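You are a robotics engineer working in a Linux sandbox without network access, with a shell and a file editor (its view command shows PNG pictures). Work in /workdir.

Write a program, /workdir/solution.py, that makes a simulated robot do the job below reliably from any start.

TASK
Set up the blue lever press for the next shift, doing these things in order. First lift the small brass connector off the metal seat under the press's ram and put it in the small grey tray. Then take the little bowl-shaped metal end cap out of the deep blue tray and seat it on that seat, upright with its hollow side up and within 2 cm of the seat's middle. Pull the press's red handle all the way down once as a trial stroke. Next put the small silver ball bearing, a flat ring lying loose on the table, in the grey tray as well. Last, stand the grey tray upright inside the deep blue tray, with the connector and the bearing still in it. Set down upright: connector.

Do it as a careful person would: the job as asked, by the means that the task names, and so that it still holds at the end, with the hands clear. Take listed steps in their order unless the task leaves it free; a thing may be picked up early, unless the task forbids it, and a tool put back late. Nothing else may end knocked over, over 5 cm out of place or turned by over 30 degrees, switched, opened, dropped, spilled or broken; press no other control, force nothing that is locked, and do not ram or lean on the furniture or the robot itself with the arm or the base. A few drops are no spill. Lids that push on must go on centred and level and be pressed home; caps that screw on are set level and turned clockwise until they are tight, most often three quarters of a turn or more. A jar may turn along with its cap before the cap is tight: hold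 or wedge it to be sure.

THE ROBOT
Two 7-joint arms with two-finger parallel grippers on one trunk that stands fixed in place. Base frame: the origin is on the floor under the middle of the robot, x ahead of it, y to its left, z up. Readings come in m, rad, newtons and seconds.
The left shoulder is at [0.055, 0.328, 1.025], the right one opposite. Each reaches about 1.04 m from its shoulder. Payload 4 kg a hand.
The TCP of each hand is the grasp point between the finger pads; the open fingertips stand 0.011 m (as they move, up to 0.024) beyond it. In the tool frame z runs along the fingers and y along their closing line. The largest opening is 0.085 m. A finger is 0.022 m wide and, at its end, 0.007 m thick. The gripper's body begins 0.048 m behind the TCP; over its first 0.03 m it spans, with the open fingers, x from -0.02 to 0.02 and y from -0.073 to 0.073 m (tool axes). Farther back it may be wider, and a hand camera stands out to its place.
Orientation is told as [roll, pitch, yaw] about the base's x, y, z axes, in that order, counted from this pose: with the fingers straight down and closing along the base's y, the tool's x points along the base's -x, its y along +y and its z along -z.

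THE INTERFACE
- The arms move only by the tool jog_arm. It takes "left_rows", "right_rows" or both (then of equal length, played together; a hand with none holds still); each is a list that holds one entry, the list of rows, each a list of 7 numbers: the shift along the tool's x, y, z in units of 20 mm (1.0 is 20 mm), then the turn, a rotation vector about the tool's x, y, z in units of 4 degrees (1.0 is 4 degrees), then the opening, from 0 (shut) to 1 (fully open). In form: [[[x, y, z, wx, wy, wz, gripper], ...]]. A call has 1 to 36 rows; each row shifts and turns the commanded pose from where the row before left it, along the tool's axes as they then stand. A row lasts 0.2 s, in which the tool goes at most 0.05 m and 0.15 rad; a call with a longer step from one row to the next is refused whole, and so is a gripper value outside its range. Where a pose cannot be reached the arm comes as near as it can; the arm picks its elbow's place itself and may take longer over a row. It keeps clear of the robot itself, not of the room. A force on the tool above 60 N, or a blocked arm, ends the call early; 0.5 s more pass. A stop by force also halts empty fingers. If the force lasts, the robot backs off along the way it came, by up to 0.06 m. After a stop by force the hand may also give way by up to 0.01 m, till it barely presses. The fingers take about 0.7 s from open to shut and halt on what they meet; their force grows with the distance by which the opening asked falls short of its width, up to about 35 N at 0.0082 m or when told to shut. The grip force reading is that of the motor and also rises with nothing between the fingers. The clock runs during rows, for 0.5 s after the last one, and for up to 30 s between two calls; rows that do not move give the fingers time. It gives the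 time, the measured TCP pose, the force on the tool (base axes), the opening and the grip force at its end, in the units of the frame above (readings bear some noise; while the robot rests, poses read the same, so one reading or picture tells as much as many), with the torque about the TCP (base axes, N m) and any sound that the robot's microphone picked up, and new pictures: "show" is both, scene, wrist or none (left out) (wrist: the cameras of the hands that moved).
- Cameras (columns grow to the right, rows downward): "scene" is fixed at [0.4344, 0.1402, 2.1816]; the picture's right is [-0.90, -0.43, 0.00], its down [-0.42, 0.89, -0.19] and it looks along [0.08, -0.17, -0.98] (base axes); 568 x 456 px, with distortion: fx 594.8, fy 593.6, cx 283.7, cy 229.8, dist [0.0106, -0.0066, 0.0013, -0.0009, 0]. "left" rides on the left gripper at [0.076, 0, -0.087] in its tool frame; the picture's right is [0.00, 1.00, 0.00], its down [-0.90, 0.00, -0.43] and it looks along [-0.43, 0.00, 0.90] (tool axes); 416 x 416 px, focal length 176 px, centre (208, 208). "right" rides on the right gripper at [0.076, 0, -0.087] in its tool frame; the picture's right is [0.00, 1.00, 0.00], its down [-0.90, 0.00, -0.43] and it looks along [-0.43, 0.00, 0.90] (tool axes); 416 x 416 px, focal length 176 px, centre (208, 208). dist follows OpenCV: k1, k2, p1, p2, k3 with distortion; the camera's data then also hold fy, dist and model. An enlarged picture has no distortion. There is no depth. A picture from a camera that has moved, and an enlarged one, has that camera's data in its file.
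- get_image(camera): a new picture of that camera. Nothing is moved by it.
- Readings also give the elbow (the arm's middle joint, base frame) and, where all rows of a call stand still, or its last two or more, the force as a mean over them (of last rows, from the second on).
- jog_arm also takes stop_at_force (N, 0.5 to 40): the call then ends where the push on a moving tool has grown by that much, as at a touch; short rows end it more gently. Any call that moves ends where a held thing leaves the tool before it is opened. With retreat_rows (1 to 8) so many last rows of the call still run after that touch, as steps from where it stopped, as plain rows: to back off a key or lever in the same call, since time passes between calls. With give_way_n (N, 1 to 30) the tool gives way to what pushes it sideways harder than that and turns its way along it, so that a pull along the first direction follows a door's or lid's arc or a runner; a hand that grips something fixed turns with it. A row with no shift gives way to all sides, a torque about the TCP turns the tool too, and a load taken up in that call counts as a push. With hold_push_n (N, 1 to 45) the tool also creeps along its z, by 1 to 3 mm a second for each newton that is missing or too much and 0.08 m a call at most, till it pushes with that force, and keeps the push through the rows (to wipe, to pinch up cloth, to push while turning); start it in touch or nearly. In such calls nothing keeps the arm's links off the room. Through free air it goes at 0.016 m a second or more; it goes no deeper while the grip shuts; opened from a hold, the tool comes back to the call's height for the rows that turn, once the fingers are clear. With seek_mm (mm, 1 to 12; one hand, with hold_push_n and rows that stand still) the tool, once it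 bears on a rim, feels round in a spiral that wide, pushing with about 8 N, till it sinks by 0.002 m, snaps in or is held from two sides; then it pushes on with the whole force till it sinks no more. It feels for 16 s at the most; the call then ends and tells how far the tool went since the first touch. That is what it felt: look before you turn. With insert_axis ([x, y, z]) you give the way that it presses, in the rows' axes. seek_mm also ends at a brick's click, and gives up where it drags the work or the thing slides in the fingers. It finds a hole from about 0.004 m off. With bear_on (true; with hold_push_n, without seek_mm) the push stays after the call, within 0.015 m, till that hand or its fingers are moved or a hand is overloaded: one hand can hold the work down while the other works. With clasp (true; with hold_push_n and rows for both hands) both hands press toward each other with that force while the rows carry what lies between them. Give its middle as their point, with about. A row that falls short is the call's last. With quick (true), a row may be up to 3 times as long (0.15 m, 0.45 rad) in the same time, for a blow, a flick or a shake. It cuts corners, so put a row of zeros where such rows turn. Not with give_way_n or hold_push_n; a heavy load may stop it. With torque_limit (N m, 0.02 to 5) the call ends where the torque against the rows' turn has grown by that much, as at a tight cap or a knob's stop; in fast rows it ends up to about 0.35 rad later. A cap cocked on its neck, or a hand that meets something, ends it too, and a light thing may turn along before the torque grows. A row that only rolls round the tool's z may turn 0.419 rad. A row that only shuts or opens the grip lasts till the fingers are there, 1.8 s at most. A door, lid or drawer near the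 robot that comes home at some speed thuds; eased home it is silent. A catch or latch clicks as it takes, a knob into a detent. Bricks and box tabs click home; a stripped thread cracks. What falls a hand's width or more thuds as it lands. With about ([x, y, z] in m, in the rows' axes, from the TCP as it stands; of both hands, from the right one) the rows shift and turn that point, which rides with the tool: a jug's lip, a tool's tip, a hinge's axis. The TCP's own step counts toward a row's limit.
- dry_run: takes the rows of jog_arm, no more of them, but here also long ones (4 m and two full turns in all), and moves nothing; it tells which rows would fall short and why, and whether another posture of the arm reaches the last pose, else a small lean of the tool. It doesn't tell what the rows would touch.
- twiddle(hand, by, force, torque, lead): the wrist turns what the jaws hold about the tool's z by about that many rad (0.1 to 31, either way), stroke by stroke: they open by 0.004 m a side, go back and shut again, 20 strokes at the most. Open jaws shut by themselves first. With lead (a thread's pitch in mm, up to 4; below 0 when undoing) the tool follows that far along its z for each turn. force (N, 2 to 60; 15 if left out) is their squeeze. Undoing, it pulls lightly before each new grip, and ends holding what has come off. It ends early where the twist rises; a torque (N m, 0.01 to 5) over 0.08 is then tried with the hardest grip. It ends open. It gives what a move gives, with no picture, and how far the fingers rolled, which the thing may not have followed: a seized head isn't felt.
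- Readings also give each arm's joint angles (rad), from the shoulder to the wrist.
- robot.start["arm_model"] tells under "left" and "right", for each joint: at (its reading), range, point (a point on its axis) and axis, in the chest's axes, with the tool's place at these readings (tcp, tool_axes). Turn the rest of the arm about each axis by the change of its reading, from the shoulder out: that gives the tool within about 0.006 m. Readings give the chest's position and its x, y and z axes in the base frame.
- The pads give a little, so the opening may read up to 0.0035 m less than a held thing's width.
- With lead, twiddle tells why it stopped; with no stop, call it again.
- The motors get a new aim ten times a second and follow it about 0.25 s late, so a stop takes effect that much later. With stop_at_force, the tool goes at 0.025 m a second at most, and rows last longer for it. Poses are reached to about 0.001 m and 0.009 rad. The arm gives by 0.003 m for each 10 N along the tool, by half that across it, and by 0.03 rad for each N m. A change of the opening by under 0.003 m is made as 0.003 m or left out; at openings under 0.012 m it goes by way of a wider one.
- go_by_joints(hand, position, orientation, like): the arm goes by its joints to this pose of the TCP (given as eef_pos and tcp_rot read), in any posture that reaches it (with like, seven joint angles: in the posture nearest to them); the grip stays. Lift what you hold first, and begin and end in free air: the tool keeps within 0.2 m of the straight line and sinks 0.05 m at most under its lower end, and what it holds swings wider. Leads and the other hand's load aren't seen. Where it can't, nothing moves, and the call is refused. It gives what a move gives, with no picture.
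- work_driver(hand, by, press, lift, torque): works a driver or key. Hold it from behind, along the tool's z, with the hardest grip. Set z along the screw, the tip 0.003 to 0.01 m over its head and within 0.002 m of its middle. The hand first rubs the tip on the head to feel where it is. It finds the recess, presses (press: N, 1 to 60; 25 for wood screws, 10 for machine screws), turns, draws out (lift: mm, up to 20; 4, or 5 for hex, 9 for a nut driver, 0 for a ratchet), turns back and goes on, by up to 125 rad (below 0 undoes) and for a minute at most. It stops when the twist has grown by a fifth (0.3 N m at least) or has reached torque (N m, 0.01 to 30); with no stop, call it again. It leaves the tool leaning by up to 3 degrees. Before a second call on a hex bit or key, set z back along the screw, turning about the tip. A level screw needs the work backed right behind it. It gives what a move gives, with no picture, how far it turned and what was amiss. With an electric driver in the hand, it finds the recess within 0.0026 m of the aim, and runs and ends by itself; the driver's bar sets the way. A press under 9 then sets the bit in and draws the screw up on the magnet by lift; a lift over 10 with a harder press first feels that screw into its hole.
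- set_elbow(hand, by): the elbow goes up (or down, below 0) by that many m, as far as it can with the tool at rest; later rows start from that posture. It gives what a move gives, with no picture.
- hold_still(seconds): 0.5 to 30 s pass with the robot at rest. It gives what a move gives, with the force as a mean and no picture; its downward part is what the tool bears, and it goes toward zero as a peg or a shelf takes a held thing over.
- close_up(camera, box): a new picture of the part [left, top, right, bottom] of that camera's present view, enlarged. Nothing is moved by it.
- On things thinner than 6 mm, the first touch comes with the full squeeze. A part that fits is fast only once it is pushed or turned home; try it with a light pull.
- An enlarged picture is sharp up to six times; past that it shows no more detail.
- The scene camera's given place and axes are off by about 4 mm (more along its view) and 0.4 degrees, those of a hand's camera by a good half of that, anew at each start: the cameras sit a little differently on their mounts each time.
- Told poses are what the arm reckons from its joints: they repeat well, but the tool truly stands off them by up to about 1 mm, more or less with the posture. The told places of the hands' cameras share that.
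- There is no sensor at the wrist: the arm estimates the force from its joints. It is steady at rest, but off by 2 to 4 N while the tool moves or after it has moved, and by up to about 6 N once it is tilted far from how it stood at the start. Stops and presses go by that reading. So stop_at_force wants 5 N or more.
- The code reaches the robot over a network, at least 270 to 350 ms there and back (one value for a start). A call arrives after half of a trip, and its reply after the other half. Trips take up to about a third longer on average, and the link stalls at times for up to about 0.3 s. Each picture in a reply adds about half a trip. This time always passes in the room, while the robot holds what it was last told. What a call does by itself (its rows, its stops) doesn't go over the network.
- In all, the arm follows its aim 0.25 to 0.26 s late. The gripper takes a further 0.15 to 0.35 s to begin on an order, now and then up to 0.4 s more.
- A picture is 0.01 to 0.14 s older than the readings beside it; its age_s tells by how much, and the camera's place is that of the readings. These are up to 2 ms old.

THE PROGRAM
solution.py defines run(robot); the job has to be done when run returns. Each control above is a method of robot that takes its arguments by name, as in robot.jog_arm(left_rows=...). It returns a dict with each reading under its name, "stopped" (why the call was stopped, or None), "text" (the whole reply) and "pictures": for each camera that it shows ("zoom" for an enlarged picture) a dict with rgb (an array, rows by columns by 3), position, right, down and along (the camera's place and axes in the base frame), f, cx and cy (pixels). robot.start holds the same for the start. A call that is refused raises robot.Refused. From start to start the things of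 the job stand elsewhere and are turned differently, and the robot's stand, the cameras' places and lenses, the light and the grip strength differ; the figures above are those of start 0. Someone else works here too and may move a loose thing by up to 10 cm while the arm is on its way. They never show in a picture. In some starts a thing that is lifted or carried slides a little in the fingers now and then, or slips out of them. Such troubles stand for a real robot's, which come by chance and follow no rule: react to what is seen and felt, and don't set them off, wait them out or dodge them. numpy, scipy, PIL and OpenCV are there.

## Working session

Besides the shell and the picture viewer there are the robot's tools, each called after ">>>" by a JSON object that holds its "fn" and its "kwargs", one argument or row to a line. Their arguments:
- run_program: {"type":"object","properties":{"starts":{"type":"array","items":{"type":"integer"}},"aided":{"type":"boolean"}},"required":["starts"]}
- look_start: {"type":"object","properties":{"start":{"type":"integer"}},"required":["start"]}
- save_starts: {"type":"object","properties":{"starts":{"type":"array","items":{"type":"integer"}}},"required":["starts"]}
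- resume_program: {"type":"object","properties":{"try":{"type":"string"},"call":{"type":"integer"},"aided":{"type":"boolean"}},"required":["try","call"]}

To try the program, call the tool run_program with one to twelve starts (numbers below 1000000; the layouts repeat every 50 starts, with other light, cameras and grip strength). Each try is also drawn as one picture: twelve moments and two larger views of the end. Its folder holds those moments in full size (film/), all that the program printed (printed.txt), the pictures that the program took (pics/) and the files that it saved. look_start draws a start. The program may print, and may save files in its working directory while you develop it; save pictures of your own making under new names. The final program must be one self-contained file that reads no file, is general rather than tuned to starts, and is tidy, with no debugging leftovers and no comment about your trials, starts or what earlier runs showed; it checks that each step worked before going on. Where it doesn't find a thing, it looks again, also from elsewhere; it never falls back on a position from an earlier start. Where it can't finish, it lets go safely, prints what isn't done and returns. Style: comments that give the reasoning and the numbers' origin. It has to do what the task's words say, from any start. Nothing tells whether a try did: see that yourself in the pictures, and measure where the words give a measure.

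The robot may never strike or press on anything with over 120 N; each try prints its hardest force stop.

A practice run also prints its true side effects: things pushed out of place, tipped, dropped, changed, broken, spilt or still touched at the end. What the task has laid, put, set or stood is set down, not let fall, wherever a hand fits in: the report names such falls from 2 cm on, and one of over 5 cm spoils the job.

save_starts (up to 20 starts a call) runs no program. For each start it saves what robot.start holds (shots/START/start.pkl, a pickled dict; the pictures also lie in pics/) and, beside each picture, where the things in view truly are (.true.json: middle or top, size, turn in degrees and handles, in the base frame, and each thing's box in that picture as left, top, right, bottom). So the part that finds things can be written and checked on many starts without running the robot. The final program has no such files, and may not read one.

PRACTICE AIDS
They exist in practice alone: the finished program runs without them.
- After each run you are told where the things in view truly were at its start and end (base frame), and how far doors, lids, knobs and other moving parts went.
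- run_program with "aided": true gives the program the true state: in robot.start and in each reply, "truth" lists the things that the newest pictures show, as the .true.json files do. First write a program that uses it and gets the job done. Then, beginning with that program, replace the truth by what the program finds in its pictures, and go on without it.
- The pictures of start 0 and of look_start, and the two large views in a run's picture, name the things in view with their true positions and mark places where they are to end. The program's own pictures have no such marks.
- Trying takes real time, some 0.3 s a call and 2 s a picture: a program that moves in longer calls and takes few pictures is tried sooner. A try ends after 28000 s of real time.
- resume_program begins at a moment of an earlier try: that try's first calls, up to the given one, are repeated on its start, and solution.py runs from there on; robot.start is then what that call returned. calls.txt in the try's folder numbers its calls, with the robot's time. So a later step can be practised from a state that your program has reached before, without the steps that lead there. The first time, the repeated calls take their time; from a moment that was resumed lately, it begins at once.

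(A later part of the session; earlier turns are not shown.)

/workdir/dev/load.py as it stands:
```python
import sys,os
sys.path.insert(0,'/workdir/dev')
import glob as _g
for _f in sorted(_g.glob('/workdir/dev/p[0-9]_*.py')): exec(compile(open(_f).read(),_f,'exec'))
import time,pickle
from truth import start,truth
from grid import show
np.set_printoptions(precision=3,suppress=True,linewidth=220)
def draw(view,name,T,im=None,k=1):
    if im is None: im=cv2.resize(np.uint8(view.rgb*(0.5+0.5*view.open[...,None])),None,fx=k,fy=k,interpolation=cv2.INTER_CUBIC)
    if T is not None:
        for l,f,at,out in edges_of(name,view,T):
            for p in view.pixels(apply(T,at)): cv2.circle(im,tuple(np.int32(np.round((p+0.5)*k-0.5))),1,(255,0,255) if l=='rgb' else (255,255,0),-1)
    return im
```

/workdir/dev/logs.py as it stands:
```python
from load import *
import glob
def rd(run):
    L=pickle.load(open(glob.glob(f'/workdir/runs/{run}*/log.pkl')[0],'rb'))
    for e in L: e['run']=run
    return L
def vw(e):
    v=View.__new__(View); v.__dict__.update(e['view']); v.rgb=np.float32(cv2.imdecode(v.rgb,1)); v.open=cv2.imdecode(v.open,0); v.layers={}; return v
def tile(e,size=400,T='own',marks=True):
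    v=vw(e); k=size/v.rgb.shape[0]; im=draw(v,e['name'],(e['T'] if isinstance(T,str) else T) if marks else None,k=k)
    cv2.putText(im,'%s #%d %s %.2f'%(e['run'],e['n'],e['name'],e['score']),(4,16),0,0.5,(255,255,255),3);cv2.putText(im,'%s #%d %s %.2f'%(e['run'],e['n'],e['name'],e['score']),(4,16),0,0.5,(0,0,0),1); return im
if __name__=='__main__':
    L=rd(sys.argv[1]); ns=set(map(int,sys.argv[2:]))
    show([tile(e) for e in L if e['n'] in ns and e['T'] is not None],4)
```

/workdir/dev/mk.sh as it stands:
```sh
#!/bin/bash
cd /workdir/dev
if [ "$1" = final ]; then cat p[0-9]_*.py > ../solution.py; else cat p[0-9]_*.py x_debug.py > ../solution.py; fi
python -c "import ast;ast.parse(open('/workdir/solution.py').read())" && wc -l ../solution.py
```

View /workdir/m.png

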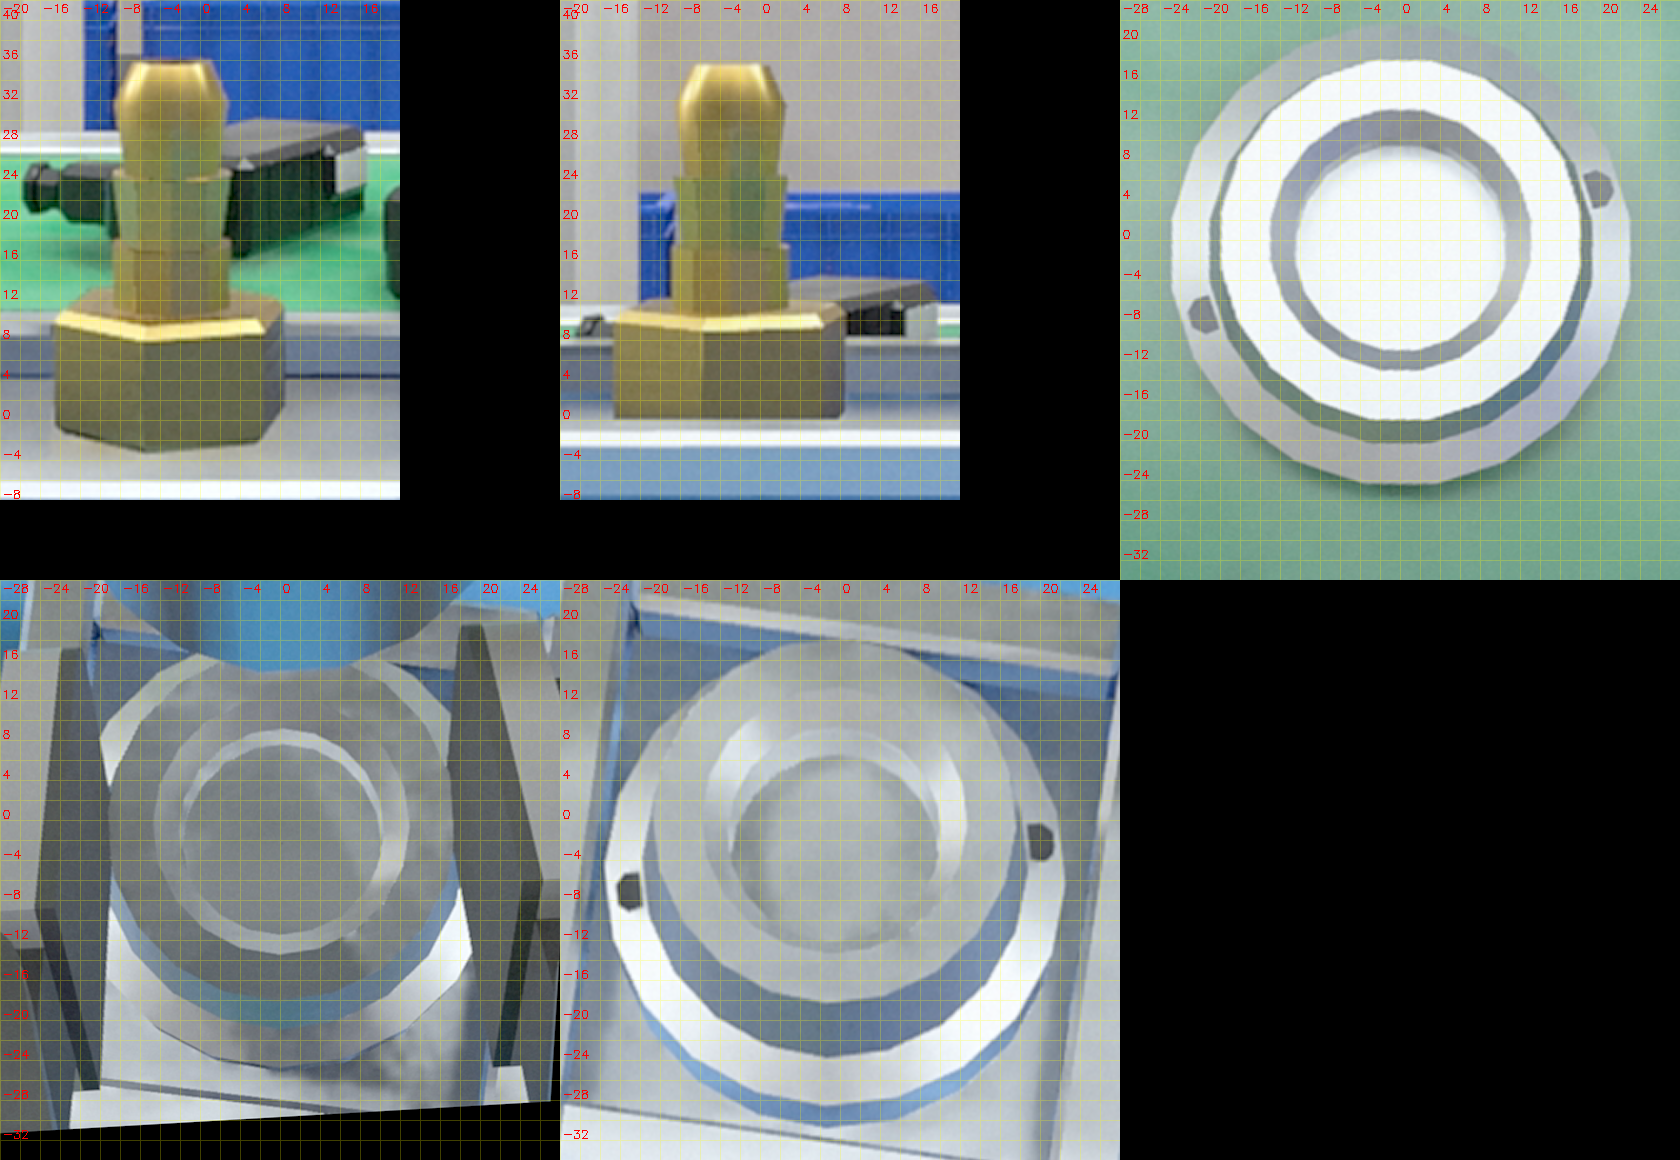

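```bash
cd /workdir/dev; wc -l p*.py x_debug.py mk.sh logs.py; cat p1_core.py
```

```text
  401 p1_core.py
  164 p2_rig.py
  334 p3_vision.py
  305 p4_plan.py
  326 p5_job.py
   68 x_debug.py
    4 mk.sh
   14 logs.py
 1616 total
import copy
import functools
import itertools
from collections import namedtuple

import cv2
import numpy as np
from scipy.spatial.transform import Rotation

# ---------------------------------------------------------------------------
# Sizes (m), measured on enlarged pictures of the equipment.  A place on the
# table is (x, y, yaw).  The press's own axes start at the seat's middle, with
# x running from the press's front to its back and y to the left.
# ---------------------------------------------------------------------------
TABLE_Z = 0.750
TABLE_SPAN = np.array([[-0.55, -0.35], [0.22, 0.42]])   # in the press's axes
PLATE_Z, PLATE_HALF = 0.790, (0.090, 0.150)             # the press's base plate
SEAT_Z, SEAT_HALF, POCKET_HALF, SEAT_RIM = 0.810, 0.034, 0.026, 0.005
RAM_Z, RAM_RADIUS = 0.899, 0.011
BEAM_LOW, BEAM_HIGH = np.array([-0.035, -0.150, 1.080]), np.array([0.065, 0.150, 1.130])
PIVOT = np.array([0.050, -0.040, 1.160])                # the lever's, axis along y
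LEVER_REST, LEVER_SWEEP = np.radians(25.6), np.radians(80.0)   # from upright
HANDLE_FROM, HANDLE_TO, HANDLE_RADIUS = 0.232, 0.322, 0.015    # along the lever

TRAY_HALF = {"blue": np.array([0.130, 0.095]), "grey": np.array([0.085, 0.065])}
TRAY_HEIGHT = {"blue": 0.110, "grey": 0.045}
TRAY_RIM, TRAY_FLOOR = 0.017, 0.007

# Round parts, as (radius, from height, to height) of each cylinder.
PART_SHAPE = {
    "connector": [(0.0115, 0.0, 0.010), (0.0055, 0.010, 0.036)],
    "cap": [(0.0235, 0.0, 0.003), (0.018, 0.003, 0.016)],
    "bearing": [(0.011, 0.0, 0.007)],
}

UP = np.array([0.0, 0.0, 1.0])
TOOL_DOWN = np.diag([-1.0, 1.0, -1.0])   # the tool's axes at zero roll, pitch and yaw
MAX_OPENING = 0.085


class Setback(Exception):
    """A step did not go as planned; the caller looks again and tries anew."""


# ---------------------------------------------------------------------------
# Poses are 4 x 4 matrices, singly or stacked.
# ---------------------------------------------------------------------------
def unit(v):
    v = np.asarray(v, float)
    return v / np.linalg.norm(v, axis=-1, keepdims=True)


def wrap(angle, period=2 * np.pi):
    return (angle + period / 2) % period - period / 2


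def turn(rotvec):
    rotvec = np.asarray(rotvec, float)
    return Rotation.from_rotvec(rotvec.reshape(-1, 3)).as_matrix().reshape(rotvec.shape + (3,))


def rotvec_of(R):
    return Rotation.from_matrix(R.reshape(-1, 3, 3)).as_rotvec().reshape(R.shape[:-1])


def pose(R=np.eye(3), p=np.zeros(3)):
    R, p = np.asarray(R, float), np.asarray(p, float)
    T = np.zeros(np.broadcast_shapes(R.shape[:-2], p.shape[:-1]) + (4, 4))
    T[..., :3, :3], T[..., :3, 3], T[..., 3, 3] = R, p, 1.0
    return T


def standing(place, z=0.0):
    """The pose of an upright thing at (x, y, yaw) with its foot at height z."""
    place = np.asarray(place, float)
    return pose(turn(place[..., 2:3] * UP), place * [1, 1, 0] + z * UP)


def place_of(T):
    return np.array([T[0, 3], T[1, 3], np.arctan2(T[1, 0], T[0, 0])])


def apply(T, points):
    return np.asarray(points, float) @ np.swapaxes(T[..., :3, :3], -1, -2) + (
        T[..., None, :3, 3] if np.ndim(points) > 1 else T[..., :3, 3])


def shifted(T, by):
    return pose(T[..., :3, :3], T[..., :3, 3] + by)


def leaning(heading, lean, camera_up):
    """Tool axes with a level closing line and fingers that point down and toward a heading."""
    R = turn(heading * UP) @ turn([0.0, -lean, 0.0]) @ TOOL_DOWN
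    return R @ np.diag([-1.0, -1.0, 1.0]) if camera_up else R


def between(A, B, step=0.02, angle=0.1):
    """Even poses on the straight way from A (left out) to B."""
    spin = rotvec_of(B[:3, :3] @ A[:3, :3].T)
    shift = B[:3, 3] - A[:3, 3]
    n = int(np.ceil(max(np.linalg.norm(shift) / step, np.linalg.norm(spin) / angle, 1e-6)))
    s = np.arange(1, n + 1)[:, None] / n
    return pose(turn(s * spin) @ A[:3, :3], A[:3, 3] + s * shift)


def through(corners, step=0.02, angle=0.1):
    legs = [between(A, B, step, angle) for A, B in zip(corners[:-1], corners[1:])]
    return np.concatenate([corners[0][None]] + legs)


def polyline(corners, spacing):
    corners = np.asarray(corners, float)
    legs = [np.linspace(a, b, int(np.linalg.norm(b - a) / spacing) + 1, endpoint=False)
            for a, b in zip(corners[:-1], corners[1:])]
    return np.concatenate(legs + [corners[-1:]])


def rectangle(half, z):
    return np.array([[sx * half[0], sy * half[1], z]
                     for sx, sy in ((1, 1), (-1, 1), (-1, -1), (1, -1), (1, 1))])


def circle(radius, z, n):
    a = (np.arange(n) + 0.5) * 2 * np.pi / n
    return np.stack([radius * np.cos(a), radius * np.sin(a), np.full(n, z)], -1)


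def box_corners(low, high):
    return np.array(list(itertools.product(*zip(low, high))))


def box_edges(low, high, spacing):
    corners = box_corners(low, high)
    return np.concatenate([polyline([a, b], spacing) for a, b in itertools.combinations(corners, 2)
                           if np.count_nonzero(a != b) == 1])


def grid(*axes):
    return np.stack(np.meshgrid(*axes, indexing="ij"), -1).reshape(-1, len(axes))


# ---------------------------------------------------------------------------
# The arm's kinematics.  Predicting the joints lets a grip be chosen so that
# the whole carry stays clear of joint limits and of the furniture.
# ---------------------------------------------------------------------------
class Arm:
    def __init__(self, model, chest):
        self.at = np.array(model["at"])
        self.limits = np.array(model["range"])
        self.points = apply(chest, model["point"])
        self.axes = unit(model["axis"]) @ chest[:3, :3].T
        self.tool = chest @ pose(Rotation.from_matrix(np.array(model["tool_axes"]).T).as_matrix(),
                                 model["tcp"])
        cross = np.cross(np.eye(3), self.axes[:, None])
        self.cross, self.cross2 = cross, cross @ cross
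        # With all joints at zero the arm stands straight up, and its axes alternate z, y, z ...
        straight, points, axes = (a[0] for a in self.forward(np.zeros((1, 7))))
        self.straight = straight[:3, :3]
        self.signs = np.sign(axes[:, 1] + axes[:, 2])
        self.shoulder = points[1]
        self.upper, self.fore = points[3, 2] - points[1, 2], points[5, 2] - points[3, 2]
        self.hand = straight[2, 3] - points[5, 2]

    def forward(self, q):
        """Tool poses, and each joint's point and axis, for rows of joint angles."""
        R, t = np.eye(3)[None], np.zeros((1, 3))
        points, axes = np.empty((2, len(q), 7, 3))
        for i in range(7):
            points[:, i], axes[:, i] = R @ self.points[i] + t, R @ self.axes[i]
            a = (q[:, i] - self.at[i])[:, None, None]
            R = R @ (np.eye(3) + np.sin(a) * self.cross[i] + (1 - np.cos(a)) * self.cross2[i])
            t = points[:, i] - R @ self.points[i]
        return pose(R, t) @ self.tool, points, axes

    def solve(self, q, T, rounds=3):
        """Least joint motion to the pose T, which is also how jog_arm moves the elbow."""
        for _ in range(rounds):
            now, points, axes = self.forward(q)
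            spin = 0.5 * np.cross(now[:, :3, :3], T[..., :3, :3], axis=-2).sum(-1)
            miss = np.concatenate([T[..., :3, 3] - now[:, :3, 3], spin], -1)
            J = np.concatenate([np.cross(axes, now[:, None, :3, 3] - points), axes], -1)
            pull = np.linalg.solve(np.swapaxes(J, 1, 2) @ J + 1e-5 * np.eye(6), miss[..., None])
            q = q + np.clip((J @ pull)[..., 0], -0.4, 0.4)
        return q, np.linalg.norm(miss, axis=-1)

    def stretch(self, T):
        """How far the wrist is from the shoulder, as a share of the straight arm."""
        wrist = T[..., :3, 3] - self.hand * T[..., :3, 2]
        return np.linalg.norm(wrist - self.shoulder, axis=-1) / (self.upper + self.fore)

    def postures(self, T):
        """Joint angles that reach T: elbow up or to a side, shoulder and wrist either way."""
        line = T[:3, 3] - self.hand * T[:3, 2] - self.shoulder
        span = np.linalg.norm(line)
        bend = (span ** 2 - self.upper ** 2 - self.fore ** 2) / (2 * self.upper * self.fore)
        if abs(bend) >= 1:
            return np.zeros((0, 7))
        bend, along = np.arccos(bend), line / span
        rise = np.arcsin(self.fore * np.sin(bend) / span)
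        out = turn(np.radians(np.arange(-75, 76, 15))[:, None] * along) @ unit(UP - along[2] * along)
        z = np.cos(rise) * along + np.sin(rise) * out
        x = np.sin(rise) * along - np.cos(rise) * out
        upper = np.stack([x, np.cross(z, x), z], -1)
        wrist = np.swapaxes(upper @ turn([0, bend, 0]), 1, 2) @ T[:3, :3] @ self.straight.T

        def both_ways(R):
            a = np.stack([np.arctan2(R[:, 1, 2], R[:, 0, 2]), np.arccos(np.clip(R[:, 2, 2], -1, 1)),
                          np.arctan2(R[:, 2, 1], -R[:, 2, 0])], -1)
            return a, wrap(a * [1, -1, 1] + [np.pi, 0, np.pi])

        q = np.concatenate([np.column_stack([a, np.full(len(a), bend), b])
                            for a in both_ways(upper) for b in both_ways(wrist)])
        q, miss = self.solve(q * self.signs, T, 5)
        return q[(miss < 1e-3) & (self.slack(q) > 0)]

    def slack(self, q):
        return np.minimum(q - self.limits[:, 0], self.limits[:, 1] - q).min(-1)

    def track(self, q, path):
        """Joint angles (posture, step, joint) along a path, and which postures keep up with it."""
        steps, good = [], np.ones(len(q), bool)
        for T in path:
            q, miss = self.solve(q, T)
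            steps.append(q)
            good &= miss < 2e-3
        return np.stack(steps, 1), good

    def balls(self, q):
        """Centres of balls of LINK_RADIUS that cover the upper arm and the forearm."""
        points = self.forward(q)[1]
        s = np.linspace(0, 1, 6)[:, None]
        return np.concatenate([points[:, None, 1] * (1 - s) + points[:, None, 3] * s,
                               points[:, None, 3] * (1 - s[1:]) + points[:, None, 5] * s[1:]], 1)


LINK_RADIUS = 0.055


# ---------------------------------------------------------------------------
# The hand's shape in tool axes, measured on pictures from the other hand.
# ---------------------------------------------------------------------------
PAD_HALF, PAD_THICK, PAD_LONG = 0.011, 0.0065, 0.0375


def tip_reach(width):
    """How far the fingertips stand beyond the TCP; they swing forward as they shut."""
    return float(np.interp(width, [0.0, 0.020, 0.035, 0.050, 0.070, 0.085],
                           [0.0242, 0.0243, 0.0233, 0.0213, 0.0165, 0.011]))


def finger_outlines(width):
    """(y, z) corners and half width in x of one finger's pad, back, outer and inner link."""
    y, z = width / 2, tip_reach(width)
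    knuckle = (0.063 + 0.12 * width, -0.068 - 0.29 * width)
    return [
        ([(y, z - PAD_LONG), (y, z), (y + PAD_THICK, z), (y + PAD_THICK, z - 0.007)], PAD_HALF),
        ([(y + PAD_THICK, z - 0.007), (y + 0.013, z - 0.010), (y + 0.013, z - 0.040)], PAD_HALF),
        ([(y, z - 0.040), (y + 0.013, z - 0.040), (y + 0.032, z - 0.046), knuckle, (0.042, -0.095)], 0.014),
        ([(y + 0.003, z - 0.045), (0.008, -0.078), (0.022, -0.085), (y + 0.016, z - 0.050)], 0.020),
    ]


def finger_points(outline, half, spacing):
    line = polyline(outline, spacing)
    return [np.column_stack([np.full(len(line), x), side * line[:, 0], line[:, 1]])
            for side in (-1, 1) for x in (-half, half)]


CAMERA_AT, CAMERA_ALONG = np.array([0.076, 0.0, -0.087]), np.array([-0.43, 0.0, 0.90])
PALM = ([-0.018, -0.030, -0.100], [0.018, 0.030, -0.048])
HAND_BODY = np.concatenate([
    box_edges(*PALM, 0.012),
    box_edges([-0.055, -0.016, -0.122], [-0.030, 0.016, -0.085], 0.006),    # box opposite the camera
    apply(pose(turn([0, np.radians(-25.5), 0]), [0.083, 0, -0.099]),        # camera
          box_edges([-0.012, -0.016, -0.013], [0.012, 0.016, 0.013], 0.006)),
    polyline([[0.037, 0, -0.123], [0.072, 0, -0.107]], 0.006),              # its bracket
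    box_edges([0.035, -0.045, -0.168], [0.081, 0.045, -0.143], 0.010),      # housing on the wrist
    circle(0.039, -0.102, 28),
])
WRIST_BALLS = np.array([[0, 0, z, 0.040] for z in np.arange(-0.135, -0.27, -0.015)] + [[0, 0, -0.31, 0.060]])


@functools.lru_cache(maxsize=32)
def hand_cloud(width):
    """Points on the fingers, which may come near a floor, and balls on all the rest."""
    parts = [np.concatenate(finger_points(*o, 0.006)) for o in finger_outlines(width)]
    rest = np.concatenate(parts[2:] + [HAND_BODY])
    return np.concatenate(parts[:2]), np.concatenate([np.column_stack([rest, np.zeros(len(rest))]), WRIST_BALLS])


def thing_cloud(name):
    if name in TRAY_HALF:
        return np.concatenate([polyline(rectangle(TRAY_HALF[name], z), 0.01) for z in (0, TRAY_HEIGHT[name])])
    return np.concatenate([circle(r, z, 12) for r, *heights in PART_SHAPE[name] for z in heights])


def height_of(name):
    return thing_cloud(name)[:, 2].max()


def radius_of(name):
    return np.linalg.norm(thing_cloud(name)[:, :2], axis=1).max()


# ---------------------------------------------------------------------------
# Where everything stands, and how near a hand or an arm comes to it.
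# ---------------------------------------------------------------------------
def box_distance(points, low, high):
    d = np.maximum(np.float32(low) - points, points - np.float32(high))
    x, y, z = d[..., 0], d[..., 1], d[..., 2]
    outside = np.sqrt(np.maximum(x, 0) ** 2 + np.maximum(y, 0) ** 2 + np.maximum(z, 0) ** 2)
    return outside + np.minimum(np.maximum(np.maximum(x, y), z), 0)


def rod_distance(points, a, b, radius):
    d, line = points - np.float32(a), np.float32(np.subtract(b, a))
    d = d - np.clip(d @ line / (line @ line), 0, 1)[..., None] * line
    return np.sqrt(np.einsum("...i,...i", d, d)) - radius


def lever_point(angle, reach):
    return PIVOT + reach * np.array([-np.sin(angle), 0.0, np.cos(angle)])


class Bench:
    """The press's pose and each loose thing's (origin at the middle of its foot)."""

    def __init__(self, press, things=()):
        self.press, self.things = press, dict(things)

    def without(self, *names):
        return Bench(self.press, {n: T for n, T in self.things.items() if n not in names})

    def having(self, name, T):
        return Bench(self.press, {**self.things, name: T})

    def on_table(self, points, margin=0.0):
        local = apply(np.linalg.inv(self.press), points)[..., :2]
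        return np.all((local > TABLE_SPAN[0] + margin) & (local < TABLE_SPAN[1] - margin), -1)

    def level(self, spots):
        """The height of what a small thing would rest on at each of these spots."""
        def within(T, half):
            return np.all(np.abs((spots - T[:2, 3]) @ T[:2, :2]) < half, -1)

        z = np.where(within(self.press, PLATE_HALF), PLATE_Z, TABLE_Z)
        z[within(self.press, SEAT_HALF)] = SEAT_Z
        for name, half in TRAY_HALF.items():
            if name in self.things:
                z[within(self.things[name], half)] = self.things[name][2, 3] + TRAY_FLOOR
        return z

    def distance(self, points, floors=True, lever=True):
        """From each point to the nearest solid; floors are the table, the seat and the trays' bottoms."""
        def local(T):
            return (points - np.float32(T[:3, 3])) @ np.float32(T[:3, :3])

        points = np.float32(points)
        p = local(self.press)
        mirrored = np.stack([p[..., 0], np.abs(p[..., 1]), p[..., 2]], -1)
        found = [
            box_distance(p, (-PLATE_HALF[0], -PLATE_HALF[1], 0), (*PLATE_HALF, PLATE_Z)),
            box_distance(p, BEAM_LOW, BEAM_HIGH + 0.012 * UP),                 # with its nuts
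            box_distance(p, (-0.012, -0.057, 1.1), (0.075, 0.027, 1.215)),     # head and ram's top
            rod_distance(mirrored, (0.015, 0.12, PLATE_Z), (0.015, 0.12, 1.1), 0.013),
            rod_distance(p, (0, 0, RAM_Z + RAM_RADIUS / 2), (0, 0, 1.1), RAM_RADIUS),
            TABLE_SPAN[1, 0] - p[..., 0],                                      # conveyor and its posts
        ]
        if lever:
            found.append(rod_distance(p, PIVOT, lever_point(LEVER_REST, HANDLE_TO), HANDLE_RADIUS))
        if floors:
            found.append(p[..., 2] - TABLE_Z - TRAY_FLOOR)
            found.append(box_distance(p, (-SEAT_HALF, -SEAT_HALF, 0), (SEAT_HALF, SEAT_HALF, SEAT_Z + SEAT_RIM)))
        for name, T in self.things.items():
            p = local(T)
            if name in TRAY_HALF:
                half = TRAY_HALF[name]
                inside = np.minimum(half[0] - np.abs(p[..., 0]), half[1] - np.abs(p[..., 1])) - TRAY_RIM
                outer = box_distance(p, (*-half, -1), (*half, TRAY_HEIGHT[name]))
                found.append(np.where(inside > 0, np.hypot(inside, np.maximum(outer, 0)), outer))
            else:
                r, top = PART_SHAPE[name][0][0], PART_SHAPE[name][-1][2]
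                found.append(box_distance(p, (-r, -r, 0), (r, r, top)))
        return np.min(found, 0)

    def sight(self, eyes, points):
        """How narrowly the line of sight from each eye to its point misses everything."""
        s = np.linspace(0.2, 1.0, 12)[:, None]
        return self.distance(eyes[:, None] * s + (points[..., None, :] + 0.01 * UP) * (1 - s), False).min(1)

    def room(self, poses, width, load=None, lever=True):
        """The least gap at each tool pose; load holds points of a carried thing in tool axes."""
        fingers, rest = hand_cloud(width)
        if load is not None:
            fingers = np.concatenate([fingers, load])
        gaps = []
        for part in np.array_split(poses, len(poses) // 64 + 1):
            gaps.append(np.minimum(self.distance(apply(part, fingers), False, lever).min(-1),
                                   (self.distance(apply(part, rest[:, :3]), True, lever) - rest[:, 3]).min(-1)))
        return np.concatenate(gaps)
```

```bash
cd /workdir/dev; cat p2_rig.py
```

```text
# ---------------------------------------------------------------------------
# Moving the robot.
# ---------------------------------------------------------------------------
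HANDS = ("left", "right")
JOINT_SLACK = 0.10    # rad kept from every limit, so that the arm follows the predicted path
SWING_ROOM = 0.035    # gap kept during free swings, whose path is known least well


class Rig:
    def __init__(self, robot):
        self.robot, self.state = robot, robot.start
        chest = pose(np.array(self.state["chest axes"]).T, self.state["chest position"])
        self.arms = {h: Arm(self.state["arm_model"][h], chest) for h in HANDS}
        self.asked = {h: MAX_OPENING for h in HANDS}
        self.aim = {h: self.tool(h) for h in HANDS}   # the commanded poses, from which rows count
        # Parked, an arm is swung aside at its first joint, off the table and out of the scene camera's way.
        self.parked = {h: self.joints(h) - 1.2 * np.eye(7)[0] for h in HANDS}
        self.random = np.random.default_rng(0)

    def tool(self, hand):
        R = Rotation.from_euler("xyz", self.state[hand + "_tcp_rot"]).as_matrix() @ TOOL_DOWN
        return pose(R, self.state[hand + "_eef_pos"])

    def joints(self, hand):
        return np.array(self.state[hand + "_joint angles"])

    def opening(self, hand):
        return self.state[hand + "_opening"]

    def force(self, hand):
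        return np.array(self.state[hand + "_contact_force"])

    def play(self, hand, poses, **options):
        """Runs through the poses, one a row.  Returns why it was stopped, or None."""
        for first in range(0, len(poses), 36):
            rows = []
            for T in poses[first:first + 36]:
                step = np.linalg.inv(self.aim[hand]) @ T
                rows.append([*map(float, step[:3, 3] / 0.02), *map(float, np.degrees(rotvec_of(step[:3, :3])) / 4),
                             self.asked[hand] / MAX_OPENING])
                self.aim[hand] = T
            self.state = self.robot.jog_arm(**{hand + "_rows": [rows]}, **options)
            why = self.state["stopped"] or ("out of reach" if "out of reach" in self.state["text"] else None)
            if why:
                self.aim[hand] = self.tool(hand)
                return why
        return None

    def feel(self, hand, goal, force, step):
        """Creeps toward goal.  Returns whether something was touched on the way."""
        why = self.play(hand, between(self.aim[hand], goal, step), stop_at_force=force)
        if why and "as much as was asked" not in why:
            raise Setback(f"the {hand} hand was stopped: {why}")
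        return bool(why)

    def move(self, hand, *corners, step=0.02):
        """Goes through free air by these poses."""
        for _ in range(2):
            why = self.play(hand, through([self.aim[hand], *corners], step, 4 * step)[1:])
            if why:
                raise Setback(f"the {hand} hand was stopped: {why}")
            # Poses are reached to about 1 mm.  More than that means the aim on record has drifted.
            if np.linalg.norm(self.tool(hand)[:3, 3] - corners[-1][:3, 3]) < 0.0025:
                return
            self.aim[hand], corners = self.tool(hand), corners[-1:]

    def grip(self, hand, width):
        self.asked[hand] = float(np.clip(width, 0.0, MAX_OPENING))
        self.play(hand, [self.aim[hand]])
        return self.opening(hand)

    def body(self, hand, q):
        """Centres of balls that cover an arm with its hand, and their radii."""
        arm = self.arms[hand]
        ends = np.array([[0, 0, -0.03, 0.08], [0.03, 0, -0.12, 0.08], [0, 0, -0.21, 0.05]])
        balls = arm.balls(q)
        return (np.concatenate([balls, apply(arm.forward(q)[0], ends[:, :3])], 1),
                np.concatenate([np.full(balls.shape[1], LINK_RADIUS), ends[:, 3]]))

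    def arm_room(self, hand, q, bench, lever=True):
        """For rows of joint angles: the gap to the bench and to the rest of the robot, the other arm parked."""
        centres, radii = self.body(hand, q)
        links = centres[:, 2:-3]
        gaps = [bench.distance(links, lever=lever).min(-1) - LINK_RADIUS,
                1.80 - centres[..., 2].max(-1),                                    # lamps, scene camera
                (rod_distance(centres, (-0.05, 0, 0), (-0.05, 0, 2.5), 0.035) - radii).min(-1)]   # mast
        for arm in self.arms.values():                                            # the arms' own posts
            gaps.append((rod_distance(centres[:, -5:], arm.shoulder - UP, arm.shoulder, 0.055) - radii[-5:]).min(-1))
        twin = HANDS[1 - HANDS.index(hand)]
        theirs, their_radii = self.body(twin, self.parked[twin][None])
        apart = np.linalg.norm(centres[:, :, None] - theirs[0], axis=-1) - radii[:, None] - their_radii
        return np.min(gaps + [apart.min((1, 2))], 0)

    def swing_room(self, hand, q, bench):
        tool_room = bench.room(self.arms[hand].forward(q)[0], self.asked[hand])
        return np.minimum(tool_room, self.arm_room(hand, q, bench))

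    def route(self, hand, goal, bench):
        """Joint angles to pass through on a clear way to goal, the shortest that is found."""
        arm, start = self.arms[hand], self.joints(hand)
        ends = self.swing_room(hand, np.array([start, goal]), bench)

        def clear(a, b):
            q = np.linspace(a, b, int(np.abs(b - a).max() / 0.05) + 2)
            # Near the two ends the gap may be as small as it is there, but has to open up.
            need = np.minimum(SWING_ROOM, np.minimum(ends[0] + 0.05 * np.abs(q - start).max(1),
                                                     ends[1] + 0.05 * np.abs(q - goal).max(1)) - 0.004)
            return all(np.all(self.swing_room(hand, q[k], bench) >= need[k])
                       for k in (slice(None, None, 6), slice(None)))

        def raised(q, by):
            q = q[None]
            for T in between(arm.forward(q)[0][0], shifted(arm.forward(q)[0][0], by)):
                nearer, miss = arm.solve(q, T)
                if miss[0] > 2e-3 or arm.slack(nearer)[0] < 0.03:
                    break
                q = nearer
            return q[0]

        def drawn_in(q):
            return raised(q, 0.15 * UP + 0.10 * unit((arm.shoulder - arm.forward(q[None])[0][0, :3, 3]) * [1, 1, 0]))

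        if clear(start, goal):
            return [goal]
        firsts = [[]] + [[q] for q in [drawn_in(start)] if clear(start, q)]
        lasts = [[]] + [[q] for q in [drawn_in(goal)] if clear(q, goal)]
        middles = (start + goal) / 2 + self.random.normal(size=(400, 7)) * np.linspace(0.2, 1.3, 400)[:, None]
        middles = middles[arm.slack(middles) > JOINT_SLACK]
        middles = middles[self.swing_room(hand, middles, bench) > 2 * SWING_ROOM]
        for middle in [[]] + [[q] for q in middles]:
            for first, last in itertools.product(firsts, lasts):
                inner = [(first or [start])[0], *middle, (last or [goal])[0]]
                if all(clear(a, b) for a, b in zip(inner[:-1], inner[1:])):
                    return first + middle + last + [goal]
        raise Setback(f"no clear way for the {hand} arm")

    def swing(self, hand, corners):
        """Goes by these joint angles, in legs short enough for go_by_joints to take them as they are."""
        for corner in corners:
            start = self.joints(hand)
            legs = int(np.ceil(np.abs(corner - start).max() / 1.0 + 1e-9))
            for q in np.linspace(start, corner, legs + 1)[1:]:
                T = self.arms[hand].forward(q[None])[0][0]
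                angles = Rotation.from_matrix(T[:3, :3] @ TOOL_DOWN).as_euler("xyz")
                try:
                    self.state = self.robot.go_by_joints(hand=hand, position=T[:3, 3].tolist(),
                                                         orientation=angles.tolist(), like=q.tolist())
                except self.robot.Refused as why:
                    raise Setback(f"the {hand} arm refused a swing: {why}")
                self.aim[hand] = T
                if self.state["stopped"] or np.abs(self.joints(hand) - q).max() > 0.25:
                    self.aim[hand] = self.tool(hand)
                    raise Setback(f"the {hand} arm did not swing as planned: {self.state['stopped']}")

    def park(self, hand, bench):
        if np.abs(self.joints(hand) - self.parked[hand]).max() > 0.3:
            self.swing(hand, self.route(hand, self.parked[hand], bench))

    def go(self, hand, goal, bench):
        """Only one arm is over the table at a time."""
        self.park(HANDS[1 - HANDS.index(hand)], bench)
        self.swing(hand, self.route(hand, goal, bench))
```

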